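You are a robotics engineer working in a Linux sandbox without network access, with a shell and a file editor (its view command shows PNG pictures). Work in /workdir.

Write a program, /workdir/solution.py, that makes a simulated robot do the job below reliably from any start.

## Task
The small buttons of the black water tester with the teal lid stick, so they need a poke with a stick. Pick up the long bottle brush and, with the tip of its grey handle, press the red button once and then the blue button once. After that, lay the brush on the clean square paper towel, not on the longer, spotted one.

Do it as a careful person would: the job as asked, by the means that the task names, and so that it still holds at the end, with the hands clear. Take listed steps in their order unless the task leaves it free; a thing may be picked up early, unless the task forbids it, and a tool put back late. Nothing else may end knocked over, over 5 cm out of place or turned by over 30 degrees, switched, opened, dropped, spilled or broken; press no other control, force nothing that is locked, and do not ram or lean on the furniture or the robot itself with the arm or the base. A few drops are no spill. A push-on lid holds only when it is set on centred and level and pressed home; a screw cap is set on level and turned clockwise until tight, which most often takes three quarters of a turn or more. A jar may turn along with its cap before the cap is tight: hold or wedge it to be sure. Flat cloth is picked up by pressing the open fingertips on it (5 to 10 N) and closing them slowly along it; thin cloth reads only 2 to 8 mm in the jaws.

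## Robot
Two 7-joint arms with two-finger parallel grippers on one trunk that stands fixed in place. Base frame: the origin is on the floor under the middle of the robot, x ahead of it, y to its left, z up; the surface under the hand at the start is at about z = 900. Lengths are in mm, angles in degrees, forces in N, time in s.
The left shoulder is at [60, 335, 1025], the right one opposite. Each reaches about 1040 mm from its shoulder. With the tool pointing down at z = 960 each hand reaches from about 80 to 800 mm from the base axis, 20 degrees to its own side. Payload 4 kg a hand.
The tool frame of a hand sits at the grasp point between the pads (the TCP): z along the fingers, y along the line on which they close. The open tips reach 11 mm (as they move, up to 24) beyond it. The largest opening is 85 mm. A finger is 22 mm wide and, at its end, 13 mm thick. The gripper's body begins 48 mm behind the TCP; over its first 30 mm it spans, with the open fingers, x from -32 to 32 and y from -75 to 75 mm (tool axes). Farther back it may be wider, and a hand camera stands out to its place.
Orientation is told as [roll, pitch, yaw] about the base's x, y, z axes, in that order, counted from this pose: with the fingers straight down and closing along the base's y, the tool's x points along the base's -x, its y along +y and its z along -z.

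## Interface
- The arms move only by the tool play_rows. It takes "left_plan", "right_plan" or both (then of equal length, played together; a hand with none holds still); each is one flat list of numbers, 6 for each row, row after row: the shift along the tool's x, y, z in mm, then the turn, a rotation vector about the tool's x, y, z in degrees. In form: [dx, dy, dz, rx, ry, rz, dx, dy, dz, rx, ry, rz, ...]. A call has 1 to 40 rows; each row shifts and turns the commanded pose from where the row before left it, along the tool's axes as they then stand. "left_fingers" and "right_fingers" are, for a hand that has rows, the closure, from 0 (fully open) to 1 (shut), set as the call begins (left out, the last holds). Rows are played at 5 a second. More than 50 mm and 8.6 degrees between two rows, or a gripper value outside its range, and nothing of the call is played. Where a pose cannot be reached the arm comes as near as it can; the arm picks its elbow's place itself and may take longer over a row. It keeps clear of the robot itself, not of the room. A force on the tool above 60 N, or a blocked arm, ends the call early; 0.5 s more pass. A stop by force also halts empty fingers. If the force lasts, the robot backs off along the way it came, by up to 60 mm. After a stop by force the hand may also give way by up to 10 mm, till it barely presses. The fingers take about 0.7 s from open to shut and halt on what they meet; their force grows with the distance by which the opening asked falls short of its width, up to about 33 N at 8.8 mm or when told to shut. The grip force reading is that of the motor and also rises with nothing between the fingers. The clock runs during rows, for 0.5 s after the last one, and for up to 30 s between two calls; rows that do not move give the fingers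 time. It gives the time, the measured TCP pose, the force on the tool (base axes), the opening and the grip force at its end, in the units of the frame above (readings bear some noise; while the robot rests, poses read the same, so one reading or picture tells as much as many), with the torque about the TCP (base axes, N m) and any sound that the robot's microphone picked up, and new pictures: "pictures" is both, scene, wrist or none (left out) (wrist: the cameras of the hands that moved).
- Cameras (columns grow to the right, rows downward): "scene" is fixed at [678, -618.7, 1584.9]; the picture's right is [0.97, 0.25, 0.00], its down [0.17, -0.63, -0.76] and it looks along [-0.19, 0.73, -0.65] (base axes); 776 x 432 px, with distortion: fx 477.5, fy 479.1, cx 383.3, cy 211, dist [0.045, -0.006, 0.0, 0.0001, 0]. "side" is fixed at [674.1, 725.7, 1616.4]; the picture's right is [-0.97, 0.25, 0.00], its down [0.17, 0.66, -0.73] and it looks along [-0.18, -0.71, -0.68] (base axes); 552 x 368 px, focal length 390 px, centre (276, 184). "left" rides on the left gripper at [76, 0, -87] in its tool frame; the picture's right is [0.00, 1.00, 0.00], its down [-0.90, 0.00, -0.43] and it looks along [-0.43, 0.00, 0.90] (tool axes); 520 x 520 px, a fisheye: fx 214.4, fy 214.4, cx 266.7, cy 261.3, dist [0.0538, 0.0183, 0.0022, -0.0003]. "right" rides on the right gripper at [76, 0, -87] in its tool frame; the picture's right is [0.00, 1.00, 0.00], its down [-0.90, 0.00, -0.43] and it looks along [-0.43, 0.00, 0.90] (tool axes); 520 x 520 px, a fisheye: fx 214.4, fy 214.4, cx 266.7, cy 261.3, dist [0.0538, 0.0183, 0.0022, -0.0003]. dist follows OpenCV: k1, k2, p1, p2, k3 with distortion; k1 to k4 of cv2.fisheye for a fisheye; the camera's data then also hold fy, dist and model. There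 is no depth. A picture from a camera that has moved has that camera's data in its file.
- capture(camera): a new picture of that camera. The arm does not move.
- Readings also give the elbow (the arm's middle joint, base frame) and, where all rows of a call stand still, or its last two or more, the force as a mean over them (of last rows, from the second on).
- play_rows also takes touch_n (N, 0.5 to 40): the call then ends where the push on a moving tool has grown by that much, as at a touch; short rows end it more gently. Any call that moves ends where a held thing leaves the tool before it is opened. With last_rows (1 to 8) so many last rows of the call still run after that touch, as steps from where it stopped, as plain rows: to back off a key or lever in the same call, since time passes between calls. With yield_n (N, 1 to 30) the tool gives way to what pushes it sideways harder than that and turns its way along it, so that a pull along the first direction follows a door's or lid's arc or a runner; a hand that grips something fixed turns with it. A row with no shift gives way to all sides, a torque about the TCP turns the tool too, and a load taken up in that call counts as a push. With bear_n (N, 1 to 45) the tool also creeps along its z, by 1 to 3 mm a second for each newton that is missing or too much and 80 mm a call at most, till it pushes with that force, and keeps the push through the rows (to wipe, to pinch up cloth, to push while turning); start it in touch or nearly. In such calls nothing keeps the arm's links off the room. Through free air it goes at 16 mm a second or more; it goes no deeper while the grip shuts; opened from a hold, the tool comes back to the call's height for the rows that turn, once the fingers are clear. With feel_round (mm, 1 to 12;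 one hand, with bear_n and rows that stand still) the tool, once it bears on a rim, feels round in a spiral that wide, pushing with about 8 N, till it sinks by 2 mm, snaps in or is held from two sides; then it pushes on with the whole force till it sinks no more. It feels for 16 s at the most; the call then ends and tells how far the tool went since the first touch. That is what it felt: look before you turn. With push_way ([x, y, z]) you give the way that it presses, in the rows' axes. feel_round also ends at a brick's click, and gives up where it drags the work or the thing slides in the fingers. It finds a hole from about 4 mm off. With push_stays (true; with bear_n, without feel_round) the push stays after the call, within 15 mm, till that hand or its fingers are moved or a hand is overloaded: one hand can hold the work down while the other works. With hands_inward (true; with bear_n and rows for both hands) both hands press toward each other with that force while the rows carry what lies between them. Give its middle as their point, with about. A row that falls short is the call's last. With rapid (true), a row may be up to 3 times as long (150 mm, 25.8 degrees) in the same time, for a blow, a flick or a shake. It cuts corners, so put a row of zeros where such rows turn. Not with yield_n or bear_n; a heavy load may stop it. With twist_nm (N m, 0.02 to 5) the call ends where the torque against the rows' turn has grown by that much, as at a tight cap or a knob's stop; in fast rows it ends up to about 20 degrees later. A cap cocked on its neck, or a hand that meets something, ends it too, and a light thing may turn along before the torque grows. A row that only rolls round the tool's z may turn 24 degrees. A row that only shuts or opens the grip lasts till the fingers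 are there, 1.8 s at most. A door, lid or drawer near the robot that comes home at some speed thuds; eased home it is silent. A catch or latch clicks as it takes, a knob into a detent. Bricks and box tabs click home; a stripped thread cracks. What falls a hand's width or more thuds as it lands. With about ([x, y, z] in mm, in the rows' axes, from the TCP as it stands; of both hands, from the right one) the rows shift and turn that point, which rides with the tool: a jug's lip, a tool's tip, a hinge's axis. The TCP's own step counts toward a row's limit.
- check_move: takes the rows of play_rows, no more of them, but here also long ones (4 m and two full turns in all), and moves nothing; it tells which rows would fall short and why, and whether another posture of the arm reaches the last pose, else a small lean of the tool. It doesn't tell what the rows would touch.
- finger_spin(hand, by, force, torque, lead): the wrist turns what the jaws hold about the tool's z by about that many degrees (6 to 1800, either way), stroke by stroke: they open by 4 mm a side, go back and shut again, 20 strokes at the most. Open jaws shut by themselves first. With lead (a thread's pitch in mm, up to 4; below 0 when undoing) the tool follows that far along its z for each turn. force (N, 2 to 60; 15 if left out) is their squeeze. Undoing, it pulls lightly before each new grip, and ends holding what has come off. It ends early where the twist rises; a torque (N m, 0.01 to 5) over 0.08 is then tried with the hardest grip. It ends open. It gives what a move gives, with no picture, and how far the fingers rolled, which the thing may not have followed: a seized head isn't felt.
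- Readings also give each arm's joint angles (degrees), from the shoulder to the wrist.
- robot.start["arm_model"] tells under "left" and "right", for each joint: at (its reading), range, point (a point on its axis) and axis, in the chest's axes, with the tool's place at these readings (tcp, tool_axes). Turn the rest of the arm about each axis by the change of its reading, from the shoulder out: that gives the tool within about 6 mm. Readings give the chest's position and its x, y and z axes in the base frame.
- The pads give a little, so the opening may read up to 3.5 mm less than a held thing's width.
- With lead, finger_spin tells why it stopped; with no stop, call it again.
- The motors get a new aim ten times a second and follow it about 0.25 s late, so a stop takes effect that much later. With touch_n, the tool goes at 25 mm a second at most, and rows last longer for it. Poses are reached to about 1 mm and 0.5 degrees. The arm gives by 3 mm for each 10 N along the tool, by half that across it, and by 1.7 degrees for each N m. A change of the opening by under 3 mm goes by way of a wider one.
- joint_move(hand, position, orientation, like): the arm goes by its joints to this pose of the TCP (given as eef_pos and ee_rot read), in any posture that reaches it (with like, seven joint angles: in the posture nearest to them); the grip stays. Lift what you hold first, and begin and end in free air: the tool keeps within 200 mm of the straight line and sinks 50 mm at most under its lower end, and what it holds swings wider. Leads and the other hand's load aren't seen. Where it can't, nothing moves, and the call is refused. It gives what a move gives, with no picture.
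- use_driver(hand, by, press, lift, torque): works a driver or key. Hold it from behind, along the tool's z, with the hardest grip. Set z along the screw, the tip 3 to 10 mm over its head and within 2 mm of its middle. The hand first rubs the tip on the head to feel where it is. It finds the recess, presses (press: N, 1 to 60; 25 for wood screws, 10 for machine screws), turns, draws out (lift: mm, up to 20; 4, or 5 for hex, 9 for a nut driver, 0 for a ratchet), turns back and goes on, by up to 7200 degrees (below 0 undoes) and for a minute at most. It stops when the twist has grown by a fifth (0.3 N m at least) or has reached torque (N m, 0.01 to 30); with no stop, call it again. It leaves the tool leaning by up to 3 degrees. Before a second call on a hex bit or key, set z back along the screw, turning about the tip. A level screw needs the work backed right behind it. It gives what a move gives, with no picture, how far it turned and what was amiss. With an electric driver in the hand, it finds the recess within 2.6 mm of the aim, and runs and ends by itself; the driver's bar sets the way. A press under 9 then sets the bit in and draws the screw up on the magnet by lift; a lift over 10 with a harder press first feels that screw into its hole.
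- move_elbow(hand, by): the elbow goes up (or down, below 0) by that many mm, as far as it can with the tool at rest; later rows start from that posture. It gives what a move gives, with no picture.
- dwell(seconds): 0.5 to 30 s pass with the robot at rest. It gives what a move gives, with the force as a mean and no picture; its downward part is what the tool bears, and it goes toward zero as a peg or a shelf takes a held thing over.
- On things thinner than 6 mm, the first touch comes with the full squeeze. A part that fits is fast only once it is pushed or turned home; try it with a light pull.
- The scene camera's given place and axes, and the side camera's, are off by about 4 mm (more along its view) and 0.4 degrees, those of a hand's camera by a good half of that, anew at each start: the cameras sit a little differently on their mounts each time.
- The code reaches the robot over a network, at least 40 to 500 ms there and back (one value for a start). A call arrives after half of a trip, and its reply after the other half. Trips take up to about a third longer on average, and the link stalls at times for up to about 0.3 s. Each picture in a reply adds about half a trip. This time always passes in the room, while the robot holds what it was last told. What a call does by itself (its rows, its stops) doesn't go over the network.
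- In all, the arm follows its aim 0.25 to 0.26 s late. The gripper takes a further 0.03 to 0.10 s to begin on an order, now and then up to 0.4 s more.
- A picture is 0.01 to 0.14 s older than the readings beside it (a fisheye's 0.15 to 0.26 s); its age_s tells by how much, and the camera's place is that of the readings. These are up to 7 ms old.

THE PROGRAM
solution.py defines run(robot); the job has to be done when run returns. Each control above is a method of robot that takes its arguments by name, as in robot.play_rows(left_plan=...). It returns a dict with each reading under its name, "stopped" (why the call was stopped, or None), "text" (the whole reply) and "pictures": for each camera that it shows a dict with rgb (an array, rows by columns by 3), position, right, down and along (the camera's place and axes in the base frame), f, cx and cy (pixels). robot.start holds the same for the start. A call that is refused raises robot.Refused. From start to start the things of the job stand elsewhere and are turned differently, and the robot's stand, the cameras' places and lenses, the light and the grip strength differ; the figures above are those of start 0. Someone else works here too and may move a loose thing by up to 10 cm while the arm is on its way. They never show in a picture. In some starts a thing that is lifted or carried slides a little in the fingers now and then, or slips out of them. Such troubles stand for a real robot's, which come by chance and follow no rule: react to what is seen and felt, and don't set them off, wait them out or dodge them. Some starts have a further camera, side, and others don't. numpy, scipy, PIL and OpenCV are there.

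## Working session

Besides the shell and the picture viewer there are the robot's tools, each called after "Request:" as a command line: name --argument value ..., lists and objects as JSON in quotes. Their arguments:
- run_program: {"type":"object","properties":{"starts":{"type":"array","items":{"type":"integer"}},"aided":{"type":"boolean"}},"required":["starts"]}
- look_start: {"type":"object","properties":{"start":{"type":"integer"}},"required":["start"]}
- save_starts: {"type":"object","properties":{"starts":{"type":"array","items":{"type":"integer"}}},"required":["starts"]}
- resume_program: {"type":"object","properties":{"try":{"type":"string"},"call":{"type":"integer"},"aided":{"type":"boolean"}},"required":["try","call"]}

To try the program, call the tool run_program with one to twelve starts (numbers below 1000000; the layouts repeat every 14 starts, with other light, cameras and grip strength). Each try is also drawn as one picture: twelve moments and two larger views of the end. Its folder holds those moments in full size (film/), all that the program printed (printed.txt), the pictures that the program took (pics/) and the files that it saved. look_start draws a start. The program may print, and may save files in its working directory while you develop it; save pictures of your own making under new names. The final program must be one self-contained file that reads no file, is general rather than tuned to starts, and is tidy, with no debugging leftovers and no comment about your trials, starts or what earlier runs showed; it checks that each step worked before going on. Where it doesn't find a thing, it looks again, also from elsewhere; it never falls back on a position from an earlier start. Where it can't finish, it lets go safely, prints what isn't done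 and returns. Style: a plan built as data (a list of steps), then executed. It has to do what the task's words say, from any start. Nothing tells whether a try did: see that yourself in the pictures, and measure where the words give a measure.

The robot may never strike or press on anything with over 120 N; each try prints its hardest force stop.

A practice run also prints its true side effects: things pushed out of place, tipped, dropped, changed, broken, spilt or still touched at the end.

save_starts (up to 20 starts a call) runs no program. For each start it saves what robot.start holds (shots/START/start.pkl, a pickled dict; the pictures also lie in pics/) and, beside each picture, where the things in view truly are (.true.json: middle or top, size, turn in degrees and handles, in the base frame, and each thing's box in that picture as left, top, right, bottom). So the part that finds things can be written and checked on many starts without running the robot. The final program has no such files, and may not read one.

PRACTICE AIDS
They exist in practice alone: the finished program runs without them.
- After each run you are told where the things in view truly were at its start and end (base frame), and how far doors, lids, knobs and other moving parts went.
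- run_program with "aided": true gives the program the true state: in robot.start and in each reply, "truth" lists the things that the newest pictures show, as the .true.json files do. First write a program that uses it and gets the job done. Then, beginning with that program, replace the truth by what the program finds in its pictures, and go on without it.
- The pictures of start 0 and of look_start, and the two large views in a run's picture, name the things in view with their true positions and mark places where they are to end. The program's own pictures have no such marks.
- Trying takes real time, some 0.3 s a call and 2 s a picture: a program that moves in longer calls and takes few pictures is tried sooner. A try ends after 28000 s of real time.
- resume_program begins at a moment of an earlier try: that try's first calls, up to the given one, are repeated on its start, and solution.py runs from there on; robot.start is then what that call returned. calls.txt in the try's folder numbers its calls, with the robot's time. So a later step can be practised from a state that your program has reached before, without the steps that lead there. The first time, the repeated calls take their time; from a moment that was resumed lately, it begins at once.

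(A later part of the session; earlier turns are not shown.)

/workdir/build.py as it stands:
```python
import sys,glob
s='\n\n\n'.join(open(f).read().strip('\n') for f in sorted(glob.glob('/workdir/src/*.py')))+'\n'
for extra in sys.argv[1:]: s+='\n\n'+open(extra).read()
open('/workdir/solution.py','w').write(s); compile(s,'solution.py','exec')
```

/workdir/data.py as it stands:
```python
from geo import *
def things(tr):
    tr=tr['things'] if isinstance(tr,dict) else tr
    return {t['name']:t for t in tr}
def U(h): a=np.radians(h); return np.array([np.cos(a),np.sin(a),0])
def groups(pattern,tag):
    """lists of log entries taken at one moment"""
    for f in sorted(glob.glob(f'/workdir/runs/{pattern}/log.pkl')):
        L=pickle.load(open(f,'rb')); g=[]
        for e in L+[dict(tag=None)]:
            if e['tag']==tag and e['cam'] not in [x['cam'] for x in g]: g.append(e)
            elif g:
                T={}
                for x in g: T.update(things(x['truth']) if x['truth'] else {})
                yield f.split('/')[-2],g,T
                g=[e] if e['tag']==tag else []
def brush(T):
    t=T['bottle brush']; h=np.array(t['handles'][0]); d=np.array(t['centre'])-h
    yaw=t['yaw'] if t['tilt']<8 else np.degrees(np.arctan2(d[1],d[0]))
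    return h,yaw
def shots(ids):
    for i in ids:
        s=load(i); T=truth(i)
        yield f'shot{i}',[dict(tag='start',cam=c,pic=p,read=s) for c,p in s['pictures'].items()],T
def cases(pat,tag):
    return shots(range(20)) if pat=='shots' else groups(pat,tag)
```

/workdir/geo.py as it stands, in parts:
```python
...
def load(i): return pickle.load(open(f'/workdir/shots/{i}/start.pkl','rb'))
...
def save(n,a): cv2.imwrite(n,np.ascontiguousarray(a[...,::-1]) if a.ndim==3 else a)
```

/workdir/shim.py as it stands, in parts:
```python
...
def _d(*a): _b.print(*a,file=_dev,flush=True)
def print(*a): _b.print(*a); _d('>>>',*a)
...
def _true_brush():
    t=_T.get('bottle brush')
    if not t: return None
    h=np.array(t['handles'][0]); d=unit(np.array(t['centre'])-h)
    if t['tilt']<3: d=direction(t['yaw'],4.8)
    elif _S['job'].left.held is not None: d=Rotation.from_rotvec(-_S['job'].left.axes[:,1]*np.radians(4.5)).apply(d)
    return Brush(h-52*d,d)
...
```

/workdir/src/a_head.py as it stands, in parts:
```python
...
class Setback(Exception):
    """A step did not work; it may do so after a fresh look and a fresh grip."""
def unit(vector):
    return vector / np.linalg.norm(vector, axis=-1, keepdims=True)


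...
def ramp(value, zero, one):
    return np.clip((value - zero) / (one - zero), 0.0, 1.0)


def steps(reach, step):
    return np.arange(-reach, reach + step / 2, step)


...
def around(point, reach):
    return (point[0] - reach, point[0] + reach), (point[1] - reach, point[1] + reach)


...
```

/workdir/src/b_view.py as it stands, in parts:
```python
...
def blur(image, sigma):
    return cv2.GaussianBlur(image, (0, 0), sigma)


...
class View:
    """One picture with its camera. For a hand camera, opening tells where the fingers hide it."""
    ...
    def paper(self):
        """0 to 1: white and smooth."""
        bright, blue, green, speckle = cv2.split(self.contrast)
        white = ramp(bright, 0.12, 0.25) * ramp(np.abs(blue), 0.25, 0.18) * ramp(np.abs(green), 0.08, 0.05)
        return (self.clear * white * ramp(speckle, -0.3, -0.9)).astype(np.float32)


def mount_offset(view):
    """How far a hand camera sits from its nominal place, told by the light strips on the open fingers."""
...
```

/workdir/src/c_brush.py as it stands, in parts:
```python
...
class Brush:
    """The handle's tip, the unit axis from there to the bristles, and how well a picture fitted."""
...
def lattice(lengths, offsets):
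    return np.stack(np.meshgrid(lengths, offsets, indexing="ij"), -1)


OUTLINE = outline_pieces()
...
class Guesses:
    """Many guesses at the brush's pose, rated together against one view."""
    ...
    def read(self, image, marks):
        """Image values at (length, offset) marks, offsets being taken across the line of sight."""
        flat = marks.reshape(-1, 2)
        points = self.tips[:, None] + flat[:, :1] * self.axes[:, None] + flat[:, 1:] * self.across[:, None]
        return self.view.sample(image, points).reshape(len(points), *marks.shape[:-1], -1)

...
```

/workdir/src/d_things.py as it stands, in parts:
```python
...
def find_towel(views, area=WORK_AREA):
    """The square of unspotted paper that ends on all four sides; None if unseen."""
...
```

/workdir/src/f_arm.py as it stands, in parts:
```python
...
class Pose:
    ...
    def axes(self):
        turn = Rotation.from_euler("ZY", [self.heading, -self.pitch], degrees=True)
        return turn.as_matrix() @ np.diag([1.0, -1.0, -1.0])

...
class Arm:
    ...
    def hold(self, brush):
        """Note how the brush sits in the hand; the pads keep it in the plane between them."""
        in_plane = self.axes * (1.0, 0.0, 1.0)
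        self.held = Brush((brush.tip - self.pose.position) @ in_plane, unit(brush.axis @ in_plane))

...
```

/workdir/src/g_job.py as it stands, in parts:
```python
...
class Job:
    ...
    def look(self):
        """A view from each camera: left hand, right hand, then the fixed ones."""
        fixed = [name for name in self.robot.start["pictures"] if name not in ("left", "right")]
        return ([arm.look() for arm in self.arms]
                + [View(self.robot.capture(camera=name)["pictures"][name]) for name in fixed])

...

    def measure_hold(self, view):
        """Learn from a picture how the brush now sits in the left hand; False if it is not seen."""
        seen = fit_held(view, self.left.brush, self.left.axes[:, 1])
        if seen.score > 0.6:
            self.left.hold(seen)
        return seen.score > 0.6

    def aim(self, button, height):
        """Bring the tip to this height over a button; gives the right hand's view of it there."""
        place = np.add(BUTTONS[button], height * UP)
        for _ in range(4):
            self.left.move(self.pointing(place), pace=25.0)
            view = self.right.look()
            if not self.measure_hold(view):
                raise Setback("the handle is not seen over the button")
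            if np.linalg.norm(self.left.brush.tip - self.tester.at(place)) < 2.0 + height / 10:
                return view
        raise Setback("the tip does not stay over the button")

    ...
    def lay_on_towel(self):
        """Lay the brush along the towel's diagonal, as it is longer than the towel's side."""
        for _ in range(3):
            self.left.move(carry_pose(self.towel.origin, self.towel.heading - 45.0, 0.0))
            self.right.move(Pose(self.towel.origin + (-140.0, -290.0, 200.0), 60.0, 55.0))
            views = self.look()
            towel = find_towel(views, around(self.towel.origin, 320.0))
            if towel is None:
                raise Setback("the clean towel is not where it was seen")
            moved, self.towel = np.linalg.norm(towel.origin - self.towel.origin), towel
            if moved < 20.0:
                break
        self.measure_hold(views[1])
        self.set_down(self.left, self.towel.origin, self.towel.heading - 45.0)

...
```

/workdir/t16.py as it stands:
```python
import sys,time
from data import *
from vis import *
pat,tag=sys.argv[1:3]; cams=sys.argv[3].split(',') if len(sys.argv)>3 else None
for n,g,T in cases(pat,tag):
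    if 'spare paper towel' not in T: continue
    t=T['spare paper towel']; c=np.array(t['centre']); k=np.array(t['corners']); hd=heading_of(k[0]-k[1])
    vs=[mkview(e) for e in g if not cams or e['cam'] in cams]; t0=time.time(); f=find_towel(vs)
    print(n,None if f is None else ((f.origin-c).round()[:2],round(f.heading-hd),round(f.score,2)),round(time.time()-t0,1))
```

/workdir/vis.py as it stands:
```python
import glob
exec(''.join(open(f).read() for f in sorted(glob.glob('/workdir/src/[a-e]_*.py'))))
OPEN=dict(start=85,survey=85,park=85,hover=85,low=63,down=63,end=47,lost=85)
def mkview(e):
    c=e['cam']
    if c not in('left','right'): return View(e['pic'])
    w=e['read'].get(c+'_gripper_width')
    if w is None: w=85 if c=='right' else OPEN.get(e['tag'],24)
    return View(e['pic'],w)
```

```bash
cd /workdir && cut -c1-190 runs/020_start0/dev.txt | head -75; grep -n -A12 'lay_on_towel' runs/020_start1/dev.txt | cut -c1-190 | head -30
```

```text
    #3 mount_offset [ 0.7 -0.3 -3.8] (0.0s)
    #3 mount_offset [-1.   3.7  4.3] (0.0s)
[8.6] survey joint r n=0 p=[ 370 -200 1169] F=[0.1, 0.5, -0.8] w=85.0 q=[ 20 -18  -5 106   4  63 -11]  
[9.7] survey play_ r n=2 p=[ 371 -201 1171] F=[0.3, -0.1, 0.2] w=85.0 q=[ 20 -18  -6 105   4  64 -12]  
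[20.4] survey joint l n=0 p=[ 370  200 1170] F=[-0.3, 0.2, -0.4] w=85.1 q=[  7 -16 -21 103   9  66 -30]  
[21.5] survey play_ l n=2 p=[ 370  200 1170] F=[0.0, -0.2, 0.0] w=85.1 q=[  7 -17 -21 104   9  66 -31]  
    #7 find_tester score 0.00 at [825.9 102.3 969. ] hd 0.6 ERR [-4.1 -2.7  0. ] (3.3s)
    #7 find_towel score 0.89 at [500.3 400.4 900. ] hd -3.0 ERR [0.3 0.4 0. ] (0.8s)
    #7 spot_brush score 2.13 tip [ 566.6 -255.2  908.7] hd 120 ERR [-3.5  5.2  0.1] 1.0 (1.3s)
[30.5] take_brush play_ r n=9 p=[ 329 -479 1200] F=[0.3, -0.5, -0.1] w=85.0 q=[ 54 -48  58  95   6  82  51]  
    check every row is in reach
[35.3] take_brush.pick_up play_ l n=19 p=[ 512 -165 1053] F=[0.5, -1.2, 0.2] w=85.1 q=[  36   42  -24   48   14   76 -174]  
    #8 fit_lying score 0.84 tip [ 569.  -263.   908.7] hd 118 shift [ 2.3 -7.9  0. ] 2.5 ERR [-1.1 -2.7  0.1] 1.5 (0.3s)
[37.6] take_brush.pick_up play_ l n=5 p=[ 531 -186  980] F=[0.0, 0.7, 0.5] w=63.3 q=[  37   48  -23   50   14   69 -171]  
    #9 fit_lying score 0.84 tip [ 568.  -262.4  908.7] hd 117 shift [-1.   0.6  0. ] 0.5 ERR [-2.1 -2.1  0.1] 2.0 (0.3s)
[41.0] take_brush.pick_up play_ l n=4 p=[ 536 -199  928] F=[0.2, 0.2, -0.1] w=63.3 q=[  38   52  -22   52   15   63 -171]  
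    #10 fit_lying score 0.79 tip [ 566.7 -258.6  908.7] hd 118 shift [-1.3  3.8  0. ] 0.5 ERR [-3.4  1.7  0.1] 1.5 (0.2s)
[43.6] take_brush.pick_up play_ l n=5 p=[ 537 -199  929] F=[0.1, 0.1, -0.2] w=24.3 q=[  37   52  -24   52   17   63 -172]  
[45.0] take_brush.pick_up play_ l n=4 p=[ 536 -200  959] F=[-0.1, 0.5, -0.3] w=24.3 q=[  37   51  -24   48   16   68 -171]  
[49.9] take_brush play_ l n=20 p=[ 505   92 1040] F=[0.4, 0.5, 0.0] w=24.3 q=[  1  36 -46  68  19  86 -84]  
[52.2] take_brush play_ l n=8 p=[ 448  130 1039] F=[0.0, 0.0, -1.5] w=24.3 q=[-11  30 -62  84  27  82 -43]  
[56.1] face_tester play_ l n=11 p=[ 670  173 1088] F=[-0.1, -0.3, -1.2] w=24.3 q=[ -17   25  -47  118  140   36 -135]  
[60.2] face_tester play_ r n=17 p=[ 755  -60 1052] F=[0.2, -0.5, -0.4] w=85.0 q=[145 -68 102  85  13  15  56]  
    #11 find_tester score 0.00 at [829.6 104.  969. ] hd -0.6 ERR [-0.4 -1.   0. ] (0.1s)
[63.0] press.aim play_ l n=8 p=[ 817  106 1068] F=[1.2, -0.5, -1.0] w=24.3 q=[  -3   43  -39   89  131   32 -116]  
    #12 fit_held score 0.90 tip [831.8 103.7 994.3] hd 179 shift [ 0.9 -0.1 -5. ] 0.8 ERR [ 0.7 -0.1 -1.7] 0.8 (3.4s)
[67.8] press.aim play_ l n=2 p=[ 815  107 1073] F=[-0.7, -1.0, -0.7] w=24.3 q=[  -3   42  -38   89  128   30 -114]  
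    #13 fit_held score 0.90 tip [828.  104.4 999.7] hd 19 shift [-1.1  0.2  0.5] 0.5 ERR [-0.6  1.  -2.3] 0.5 (2.4s)
[71.8] press.aim play_ l n=3 p=[ 816  106 1047] F=[0.0, -0.1, 0.1] w=24.3 q=[  -2   44  -38   90  134   33 -119]  
    #14 fit_held score 0.85 tip [841.3 101.8 953.9] hd 170 shift [ 11.7  -2.1 -20.6] 16.5 ERR [ 11.7  -2.  -22.1] 16.8 (2.2s)
[76.7] press.aim play_ l n=4 p=[ 831  104 1071] F=[0.0, -0.9, -1.2] w=24.3 q=[ -1  45 -42  68  69  35 -53]  
    #15 fit_held score 0.95 tip [824.3 105.  996.9] hd -11 shift [-5.1  0.9 22.7] 16.2 ERR [ 0.1  0.4 -1.3] 0.7 (1.9s)
[81.2] press.aim play_ l n=4 p=[ 816  107 1046] F=[0.1, 0.5, -0.4] w=24.3 q=[  -1   43  -34   90  134   31 -121]  
    #16 fit_held score 0.86 tip [829.3 105.  972.9] hd -33 shift [-0.6  0.1  0. ] 0.5 ERR [-1.3  0.7 -2.1] 0.4 (2.9s)
    #16 display_text lit 0 (0.0s)
[85.8] press play_ l n=3 p=[ 817  106 1037] F=[0.6, 0.3, 3.0] w=24.3 q=[  -1   44  -35   91  136   32 -123] click 
[87.1] press play_ l n=3 p=[ 815  107 1064] F=[0.1, 0.1, -0.5] w=24.3 q=[  -1   42  -35   90  132   30 -120]  
    #17 display_text lit 735 (0.1s)
[88.8] press.aim play_ l n=3 p=[ 817  150 1071] F=[0.3, 0.5, -1.1] w=24.3 q=[  -7   40  -37   91  136   27 -121]  
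    #18 fit_held score 0.87 tip [830.  147.1 997.8] hd 3 shift [-0.3  0.1 -0.5] 0.2 ERR [-0.7  0.2 -3.2] 0.2 (1.5s)
[91.7] press.aim play_ l n=2 p=[ 817  149 1048] F=[0.0, 0.6, -0.8] w=24.3 q=[  -9   43  -39   93  141   31 -124]  
    #19 fit_held score 0.84 tip [841.6 144.8 956.6] hd 170 shift [ 11.1  -2.  -17.7] 15.0 ERR [ 10.5  -2.5 -20.4] 14.9 (1.6s)
[96.8] press.aim play_ l n=3 p=[ 829  147 1070] F=[0.8, -0.1, -1.5] w=24.3 q=[-18  64 -89  75 108  60 -57]  
    #20 fit_held score 0.87 tip [825.4 147.3 994.4] hd -10 shift [-4.7  0.9 19.2] 14.2 ERR [-0.   0.1 -2.2] 0.4 (1.9s)
[100.6] press.aim play_ l n=3 p=[ 816  150 1047] F=[0.6, 0.2, -1.1] w=24.3 q=[-23  68 -85  92 136  57 -83]  
    #21 fit_held score 0.85 tip [842.  144.8 958.1] hd 169 shift [ 12.   -2.2 -15.1] 16.7 ERR [ 12.9  -2.  -17.9] 17.4 (4.2s)
[106.6] press.aim play_ l n=4 p=[ 830  148 1067] F=[0.3, -0.4, -0.2] w=24.3 q=[-17  64 -88  71 103  61 -53]  
    #22 fit_held score 0.87 tip [821.1 149.5 992.8] hd -11 shift [-8.7  1.6 18.9] 17.2 ERR [-1.6  0.5 -2.6] 0.1 (2.5s)
>>> Setback: the tip does not stay over the button.
[113.5] let_go play_ r n=17 p=[ 328 -480 1202] F=[0.7, -0.8, -0.2] w=85.0 q=[ 54 -49  58  95   7  82  51]  
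[116.6] let_go play_ l n=12 p=[ 454  138 1040] F=[0.2, -0.1, -1.2] w=24.3 q=[-17  52 -98  84  52 100 -63]  
[118.3] let_go.set_down play_ l n=5 p=[452 139 964] F=[0.6, -0.3, -0.8] w=24.3 q=[-11  61 -88  78  48 103 -59]  
[122.3] let_go.set_down play_ l n=17 p=[452 139 929] F=[1.0, -0.6, -0.4] w=24.3 q=[-12  64 -86  81  49  99 -59]  stopped in row 17 (left hand): the force on the tool changed by as much as wa
[124.4] let_go.set_down play_ l n=5 p=[452 139 929] F=[-0.3, 0.1, -0.5] w=46.7 q=[-12  64 -86  81  49  99 -59]  
[126.7] let_go.set_down play_ l n=8 p=[ 371  180 1111] F=[-0.6, 0.1, 0.8] w=46.7 q=[-21  39 -88  77  27 109 -52]  
[127.8] let_go play_ l n=2 p=[ 372  179 1110] F=[0.5, 0.8, -0.1] w=46.7 q=[-20  40 -88  76  27 109 -52]  
[128.9] let_go play_ r n=2 p=[ 328 -480 1202] F=[0.0, 0.7, 0.2] w=85.0 q=[ 54 -49  58  95   7  82  51]  
[132.8] survey joint l n=0 p=[ 370  200 1170] F=[0.0, -1.0, 0.6] w=46.7 q=[  6 -16 -22 103   8  66 -30]  
[133.8] survey play_ l n=2 p=[ 370  200 1170] F=[-0.2, 0.0, -0.5] w=84.7 q=[  8 -17 -21 104   9  66 -31]  
[137.9] survey joint r n=0 p=[ 370 -200 1170] F=[0.9, 0.2, 0.8] w=85.0 q=[ 22 -18  -4 106   5  63 -12]  
[139.0] survey play_ r n=2 p=[ 370 -200 1170] F=[0.2, 0.2, -0.3] w=85.0 q=[ 22 -18  -4 106   5  63 -12]  
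    #26 find_tester score 0.00 at [826.2 102.4 969. ] hd 0.2 ERR [-3.8 -2.6  0. ] (4.6s)
    #26 find_towel score 0.89 at [500.3 400.4 900. ] hd -3.0 ERR [0.3 0.4 0. ] (0.3s)
    #26 spot_brush score 2.75 tip [387.6 150.6 908.7] hd -10 ERR [3.8 0.5 0.1] 1.0 (1.5s)
[149.0] take_brush play_ r n=9 p=[ 329 -480 1200] F=[-0.2, 0.3, -0.4] w=85.0 q=[ 53 -47  59  94   5  82  53]  
    check every row is in reach
[151.7] take_brush.pick_up play_ l n=8 p=[ 492  132 1052] F=[-0.3, 0.4, 0.5] w=84.7 q=[ 13  37 -19  57   6 102 -20]  
    #27 fit_lying score 0.86 tip [381.  153.4 908.7] hd -11 shift [-6.6  2.8  0. ] 0.5 ERR [-2.9  3.3  0.1] 1.5 (0.3s)
[153.9] take_brush.pick_up play_ l n=5 p=[464 137 981] F=[0.5, 0.3, 1.1] w=62.8 q=[ 12  35 -19  74   6  88 -20]  
    #28 fit_lying score 0.90 tip [379.1 154.3 908.7] hd -11 shift [-1.9  0.9  0. ] 0.5 ERR [-4.7  4.2  0.1] 2.0 (0.3s)
[157.5] take_brush.pick_up play_ l n=4 p=[449 141 928] F=[-0.5, 0.1, 0.6] w=62.8 q=[ 12  36 -19  83   6  78 -20]  
    #29 fit_lying score 0.88 tip [378.  153.9 908.7] hd -11 shift [-1.1 -0.4  0. ] 0.5 ERR [-5.8  3.8  0.1] 1.5 (0.3s)
[160.2] take_brush.pick_up play_ l n=5 p=[449 141 928] F=[0.8, -0.6, 0.3] w=24.4 q=[ 12  36 -19  83   6  78 -20]  
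[161.7] take_brush.pick_up play_ l n=4 p=[450 141 958] F=[0.1, 0.2, -0.4] w=24.4 q=[ 12  34 -19  80   6  83 -20]  
[163.8] take_brush play_ l n=7 p=[ 448  133 1041] F=[0.1, 0.0, -0.1] w=24.4 q=[ 13  19 -20  85   6  77 -23]  
59:[123.8] lay_on_towel play_ l n=14 p=[ 438  469 1040] F=[-0.3, -0.6, -1.2] w=23.5 q=[-69  38 -86  90  38  88  30]  
60:[127.0] lay_on_towel play_ r n=12 p=[ 357  107 1101] F=[0.8, 0.1, 0.2] w=85.1 q=[142  -6  87 122 -13   4  21]  
61-    #27 find_towel None (0.4s)
62->>> Setback: the clean towel is not where it was seen.
63-[132.8] let_go play_ r n=16 p=[ 330 -481 1196] F=[-0.5, 0.2, 0.2] w=85.1 q=[ 66 -61  46  95  23  87  32]  
64-[135.7] let_go play_ l n=11 p=[ 451  136 1041] F=[0.9, -0.6, -1.4] w=23.1 q=[-13  31 -64  84  27  82 -42]  
65-[137.4] let_go.set_down play_ l n=5 p=[447 137 960] F=[0.2, -0.4, -0.4] w=23.1 q=[ -6  45 -58  79  27  88 -42]  
66-[141.2] let_go.set_down play_ l n=16 p=[449 136 927] F=[-0.7, 0.4, 1.0] w=22.6 q=[ -6  47 -57  82  29  84 -42]  stopped in row 16 (left hand): the force on the tool changed by as much as 
67-[143.3] let_go.set_down play_ l n=5 p=[448 136 927] F=[-0.2, 0.2, -0.1] w=47.6 q=[ -6  47 -57  82  29  84 -42]  
68-[145.7] let_go.set_down play_ l n=8 p=[ 367  179 1109] F=[0.2, 0.0, 0.8] w=47.6 q=[-17  28 -66  77  15 104 -37]  
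69-[146.7] let_go play_ l n=2 p=[ 367  179 1110] F=[-0.7, 0.5, 0.2] w=47.6 q=[-17  28 -66  77  15 104 -37]  
70-[147.7] let_go play_ r n=2 p=[ 330 -481 1196] F=[0.0, -0.1, -0.1] w=85.1 q=[ 66 -61  46  95  23  87  32]  
71-[150.6] survey joint l n=0 p=[ 369  200 1170] F=[-1.8, -1.3, -0.4] w=47.6 q=[  8 -16 -21 103   9  66 -31]  
72-[151.6] survey play_ l n=2 p=[ 370  200 1169] F=[0.0, -0.6, 0.1] w=85.5 q=[  8 -17 -20 104   9  65 -30]  
--
89:[182.8] lay_on_towel play_ l n=10 p=[ 433  469 1043] F=[0.4, 0.0, 0.6] w=24.4 q=[-30  14 -11  92   3  75  66]  
90:[187.1] lay_on_towel play_ r n=16 p=[ 363  107 1101] F=[0.1, -0.2, -0.6] w=85.1 q=[ 88   1  38 121 -69   9  74]  
91-    #38 find_towel None (0.4s)
92->>> Setback: the clean towel is not where it was seen.
93-[192.5] let_go play_ r n=16 p=[ 330 -482 1198] F=[0.3, -0.2, -0.1] w=85.1 q=[ 51 -45  62  95   2  82  58]  
94-[195.5] let_go play_ l n=11 p=[ 450  133 1037] F=[-0.3, -0.5, -0.5] w=24.0 q=[ 12  20 -21  86   7  76 -23]  
95-[196.9] let_go.set_down play_ l n=4 p=[448 132 962] F=[0.5, -0.4, -1.0] w=24.0 q=[ 13  34 -20  79   6  83 -22]  
96-[200.9] let_go.set_down play_ l n=16 p=[448 134 928] F=[-0.1, 0.9, -0.3] w=24.0 q=[ 13  36 -19  82   6  78 -22]  stopped in row 16 (left hand): the force on the tool changed by as much as
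97-[202.9] let_go.set_down play_ l n=5 p=[448 134 928] F=[-0.9, -0.1, 0.2] w=46.7 q=[ 13  36 -19  82   6  78 -22]  
98-[205.2] let_go.set_down play_ l n=8 p=[ 369  176 1111] F=[0.0, 0.4, -0.5] w=46.7 q=[  9  17 -20  78   1 101 -18]  
99-[206.2] let_go play_ l n=2 p=[ 369  176 1110] F=[0.8, 0.1, -0.6] w=46.7 q=[  9  17 -20  78   1 101 -19]  
100-[207.2] let_go play_ r n=2 p=[ 330 -481 1198] F=[0.1, -0.4, 0.0] w=85.1 q=[ 51 -45  62  95   2  82  58]  
101-[209.8] survey joint l n=0 p=[ 370  200 1170] F=[-0.1, 0.2, -0.1] w=46.7 q=[  8 -16 -20 103   9  66 -31]  
102-[210.9] survey play_ l n=2 p=[ 370  200 1170] F=[0.2, 0.2, -0.3] w=85.2 q=[  8 -17 -20 104   9  66 -31]  
--
```

```bash
cd /workdir && python - <<'E'
from data import *
L=pickle.load(open('runs/020_start0/log.pkl','rb')); M=pickle.load(open('runs/020_start1/log.pkl','rb'))
r1=[cv2.resize(L[i]['pic']['rgb'][0:340,130:470],(520,520),interpolation=cv2.INTER_CUBIC) for i in(13,14,19)]
r2=[cv2.resize(M[i]['pic']['rgb'],(520,520)) for i in(24,25,26)]
r3=[cv2.resize(M[i]['pic']['rgb'],(520,520)) for i in(27,4,5)]
save('z.png',np.vstack([np.hstack(r) for r in(r1,r2,r3)]))
E
```

```text
(no output)
```

View /workdir/z.png

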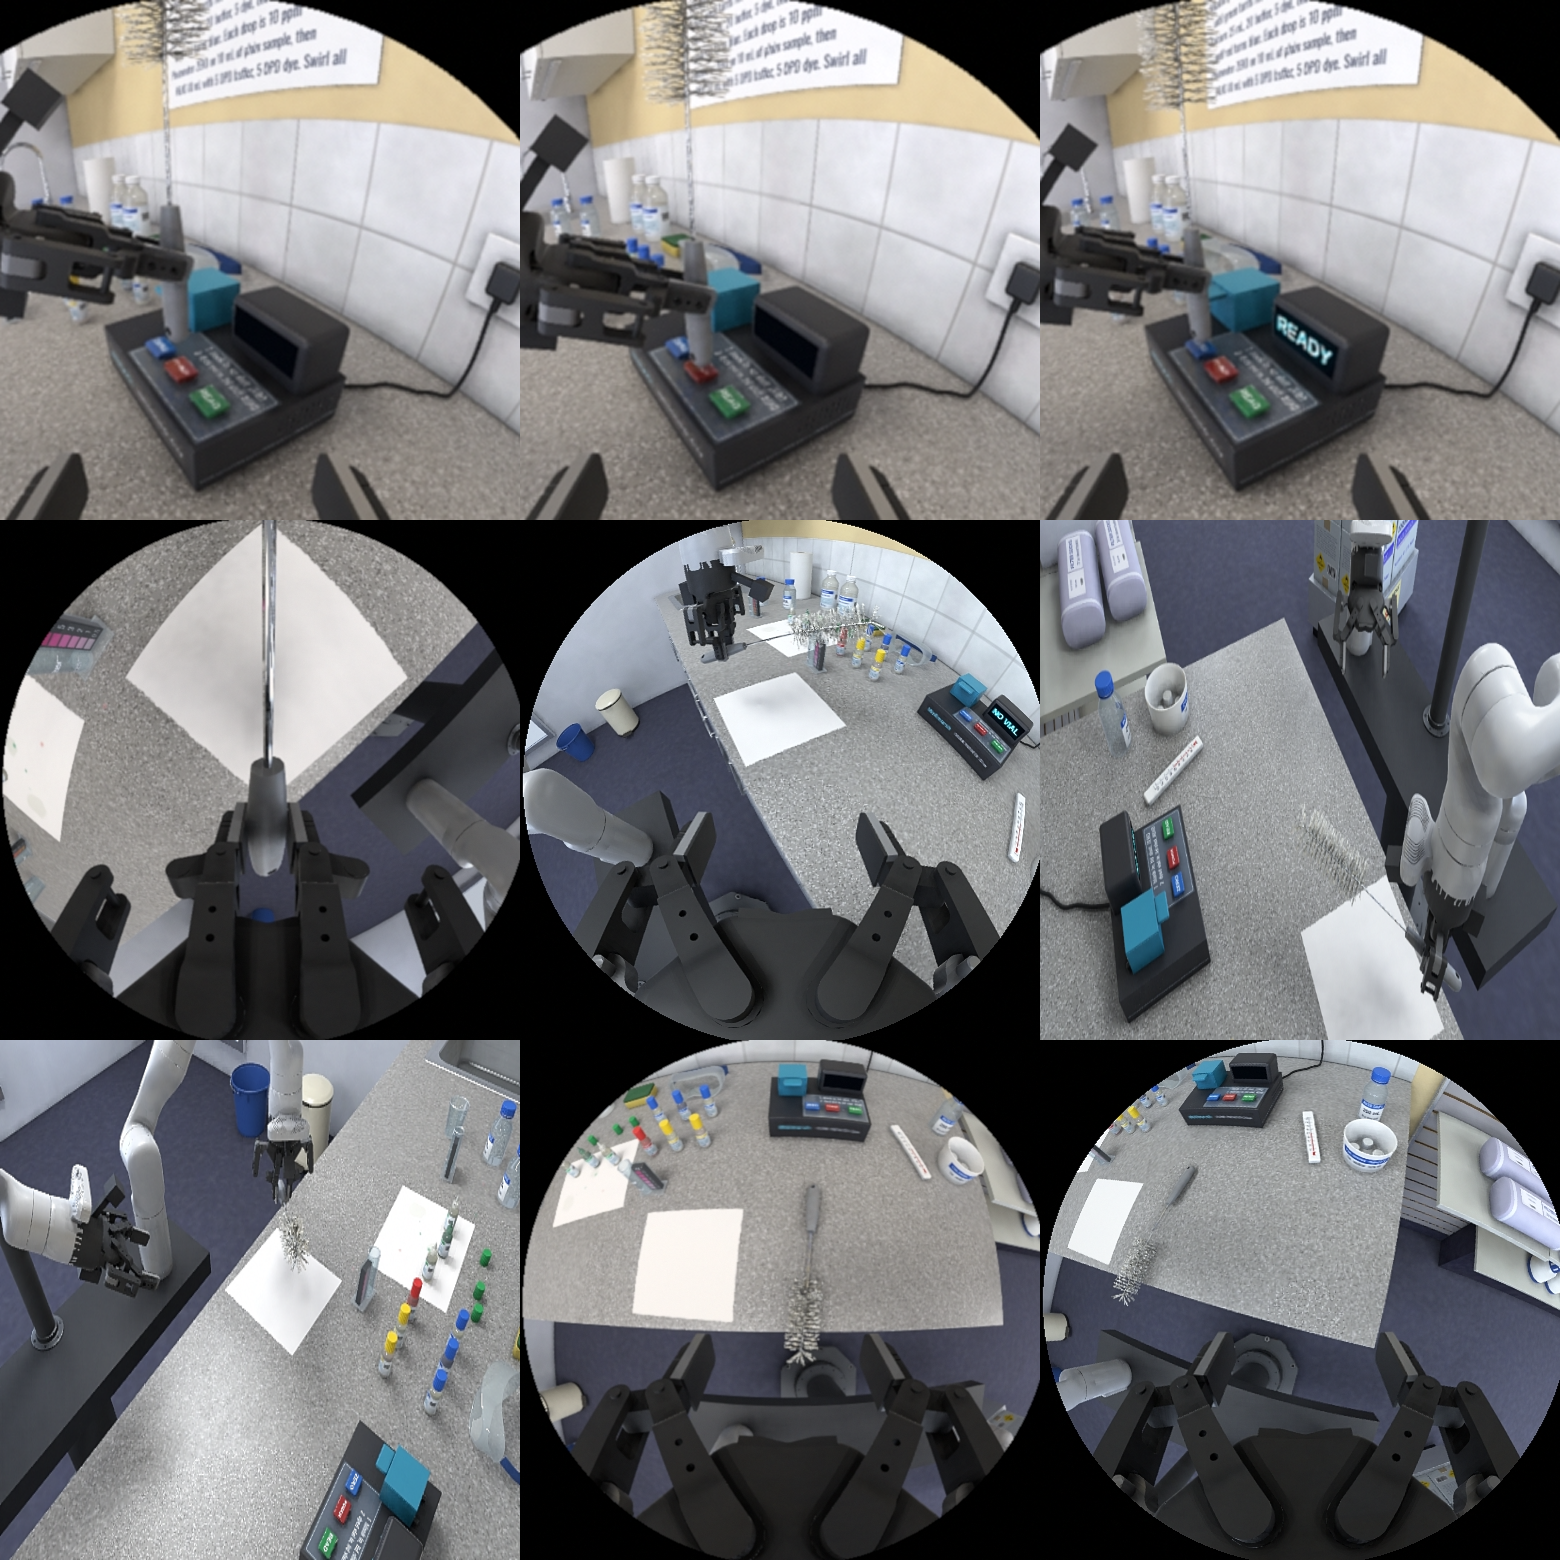

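```bash
cd /workdir && cat > hd.py <<'E'
from data import *
from vis import *
def held_cases(pats=('004_*','02*_*')):
    """(name, view, true brush, closing axis, nominal brush)"""
    for pat in pats:
      for f in sorted(glob.glob(f'/workdir/runs/{pat}/log.pkl')):
        L=pickle.load(open(f,'rb')); name=f.split('/')[-2]
        off=mount_offset(View([e for e in L if e['cam']=='right'][0]['pic']))
        for i,e in enumerate(L):
            if e['cam']!='right' or e['tag'] not in('over','press.aim') or not e['truth']: continue
            T=things(e['truth'])
            if 'bottle brush' not in T: continue
            if e['tag']=='over':
                l=View(L[i+1]['pic']); R=l.tool_axes; p=l.position-R@l.CAMERA_IN_TOOL
            else: R=Rotation.from_euler('xyz',e['read']['left_ee_rot'],degrees=True).as_matrix()@np.diag([-1.,1,-1]); p=np.array(e['read']['left_eef_pos'])
            t=T['bottle brush']; h=np.array(t['handles'][0]); u=unit(np.array(t['centre'])-h); y=R[:,1]
            u=Rotation.from_rotvec(-y*np.radians(4.5)).apply(u); u=unit(u-y*(u@y)); tip=h-53.5*u; tip-=y*((tip-p)@y)
            yield f'{name}#{i}',View(e['pic'],85,off),Brush(tip,u),y
if __name__=='__main__':
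    A=[];O=[];ims=[]
    for n,v,b,y in held_cases():
        G=Guesses(v,b.tip[None],b.axis[None]); c=np.dstack([v.tones-(np.dstack([blur(v.tones,1.),v.speckle])-v.contrast)[...,:3]]).astype(np.float32)
        r=G.read(c,OUTLINE).mean(3)[0]; A.append(r[0]); O.append(r[1])
        ims.append(G.read(v.rgb,lattice(np.arange(270,-30,-.75),steps(35,.75)))[0].astype(np.uint8))
    A=np.array(A);O=np.array(O)
    for k in range(16): print(k,*[np.percentile(A[:,k,c],[3,50,97]).round(2) for c in range(3)],'| out',np.percentile(O[:,k,0],[3,50,97]).round(2))
    ims=ims[::max(1,len(ims)//48)][:48]; n=len(ims)//3
    save('z.png',np.vstack([np.hstack(ims[j*n:j*n+n]) for j in range(3)]))
E
python hd.py
```

```text
Traceback (most recent call last):
  File "/workdir/hd.py", line 24, in <module>
    ims.append(G.read(v.rgb,lattice(np.arange(270,-30,-.75),steps(35,.75)))[0].astype(np.uint8))
               ~~~~~~^^^^^^^^^^^^^^^^^^^^^^^^^^^^^^^^^^^^^^^^^^^^^^^^^^^^^^
  File "<string>", line 324, in read
  File "<string>", line 175, in sample
cv2.error: OpenCV(4.12.0) /io/opencv/modules/imgproc/src/imgwarp.cpp:1713: error: (-215:Assertion failed) dst.cols < SHRT_MAX && dst.rows < SHRT_MAX && src.cols < SHRT_MAX && src.rows < SHRT_MAX in function 'remap'
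```

View /workdir/z.png

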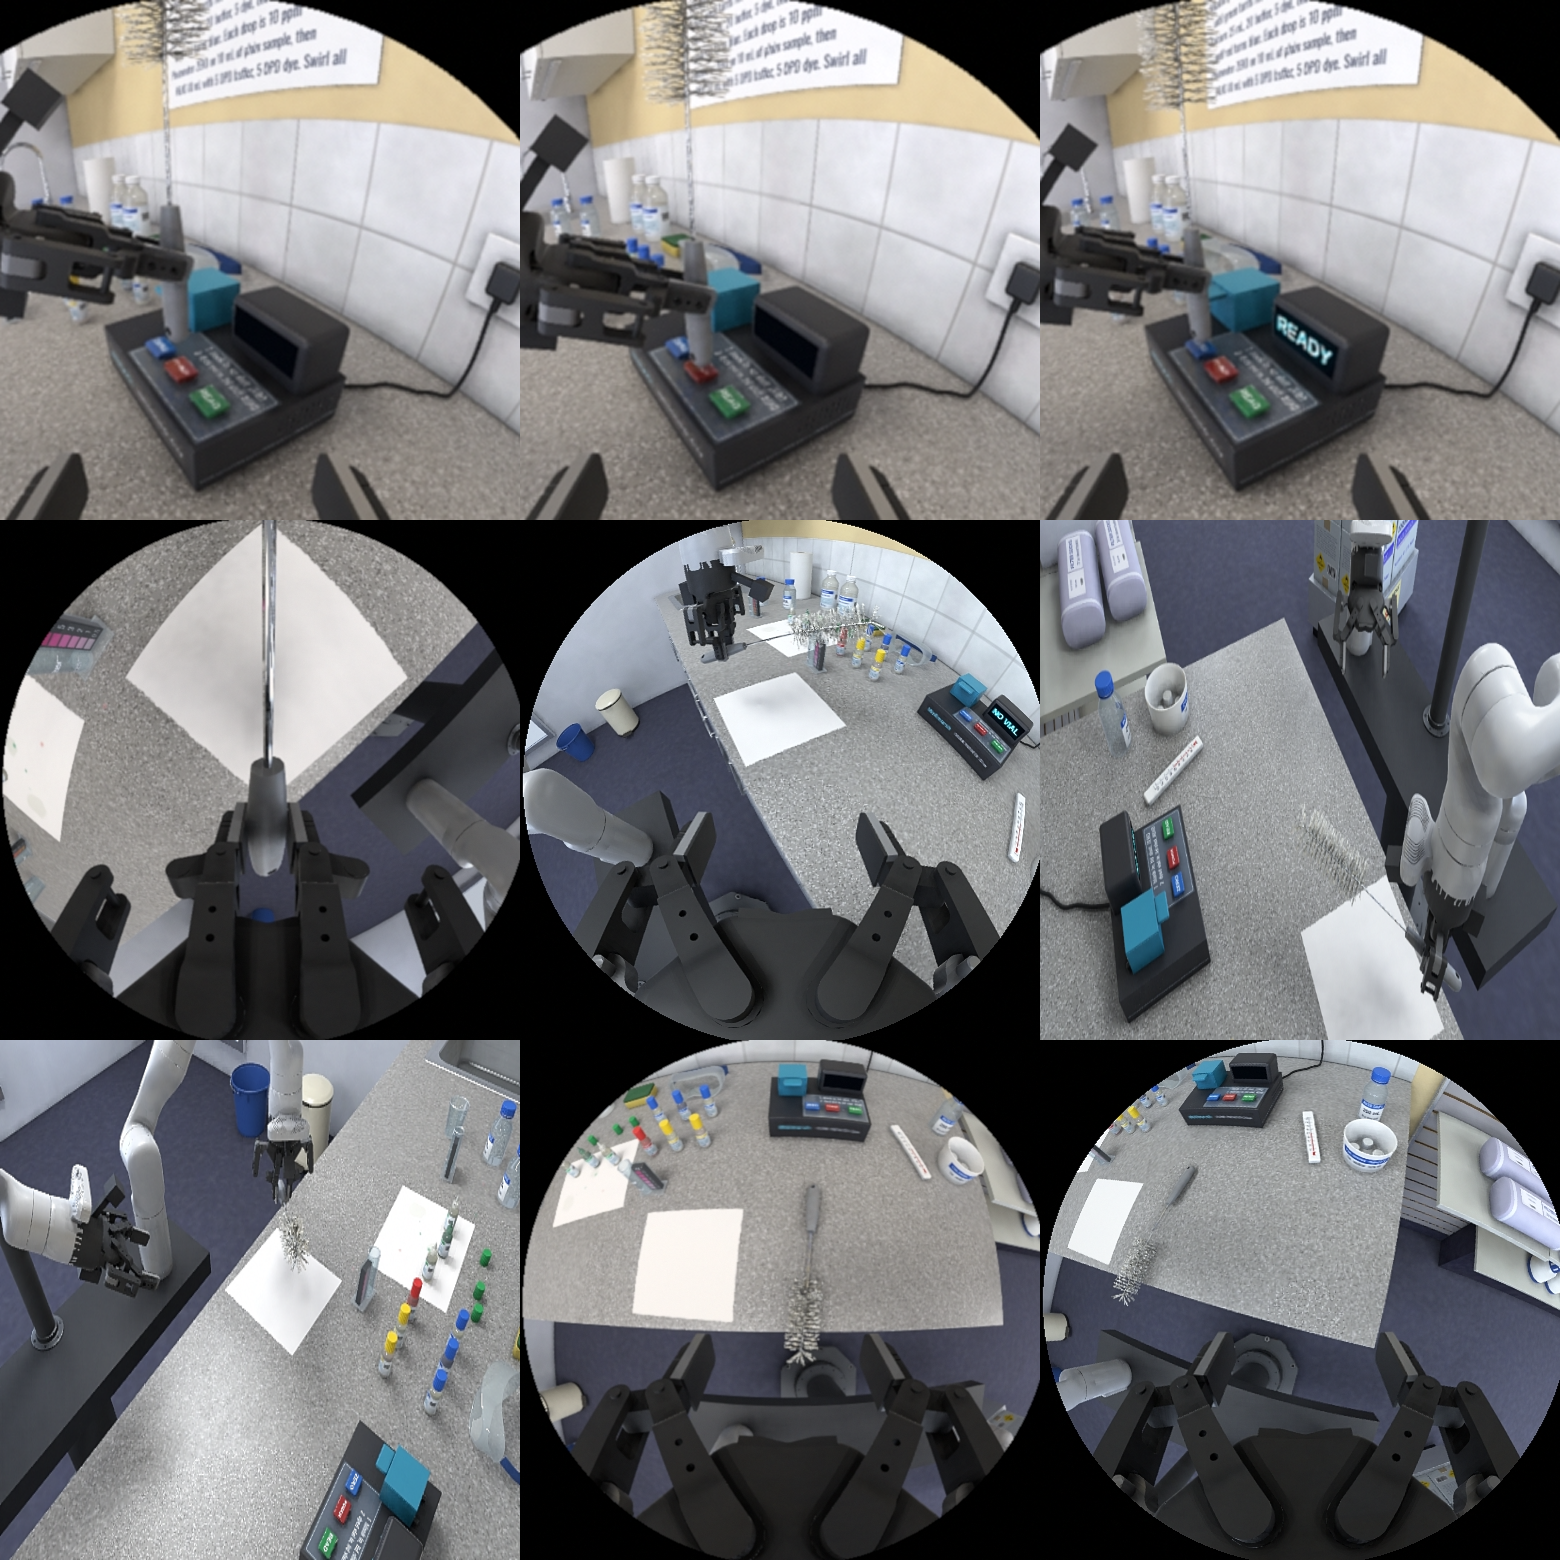

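```bash
cd /workdir && python - <<'E'
s=open('src/g_job.py').read()
s=s.replace("""            views = self.look()
            towel = find_towel(views, around(self.towel.origin, 320.0))
""","""            towel = find_towel([arm.look() for arm in self.arms], around(self.towel.origin, 320.0))
""").replace("        self.measure_hold(views[1])\n","")
a=s.index("    def measure_hold"); b=s.index("    def aim")
s=s[:a]+s[b:]
s=s.replace("""            if not self.measure_hold(view):
                raise Setback("the handle is not seen over the button")
""","""            seen = fit_held(view, self.left.brush, self.left.axes[:, 1])
            if seen.score < 0.6:
                raise Setback("the handle is not seen over the button")
            self.left.hold(seen)
""")
open('src/g_job.py','w').write(s)
s=open('src/b_view.py').read()
s=s.replace("white = ramp(bright, 0.12, 0.25)","white = ramp(bright, -0.1, 0.08)").replace('"""0 to 1: white and smooth."""','"""0 to 1: white, even in a shadow, and smooth."""')
open('src/b_view.py','w').write(s)
s=open('vis.py').read()
s=s.replace("glob.glob('/workdir/src/[a-e]_*.py')","glob.glob('/workdir/src/[a-e]_*.py')").replace("''.join(","'\\n\\n'.join(")
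open('vis.py','w').write(s)
E
cat > crutch.py <<'E'
_fh=fit_held
def fit_held(view,brush,y):
    r=_fh(view,brush,y); t=_true_brush()
    if t is not None and np.linalg.norm(r.tip-t.tip)>7: _d('    CRUTCH'); return replace(t,score=1.)
    return r
E
export OMP_NUM_THREADS=1; python t16.py '020_*' lay_on_towel left,right; python t16.py '020_*' lay_on_towel left | head -3; python t16.py '00[34]_*' survey | awk '{print $(NF-1)}' | tr '\n' ' '; python t16.py shots start | awk '{print $(NF-1)}' | tr '\n' ' ';  python t16.py '020_*' check_towel; python build.py shim.py crutch.py
```

```text
020_start0 (array([-4.,  1.]), 0, 0.63) 3.2
020_start1 None 1.6
020_start1 None 1.7
020_start1 None 0.5
020_start1 None 0.4
020_start1 None 0.4
020_start1 None 0.5
020_start1 None 0.9
020_start0 None 0.4
020_start1 None 0.5
020_start1 None 0.5
0.86) 0.91) 0.89) 0.9) 0.87) 0.91) 0.92) 0.92) 0.92) 0.89) 0.91) 0.87) 0.91) 0.91) 0.92) 0.92) 0.9) 0.87) 0.88) 0.9) 0.89) 0.86) 0.91) 0.93) 0.9) 0.92) 0.88) 0.92) 0.91) 0.92) 0.88) 0.89) 0.9) 0.83) 0.89) 0.85) 0.88) 020_start0 None 3.2
```

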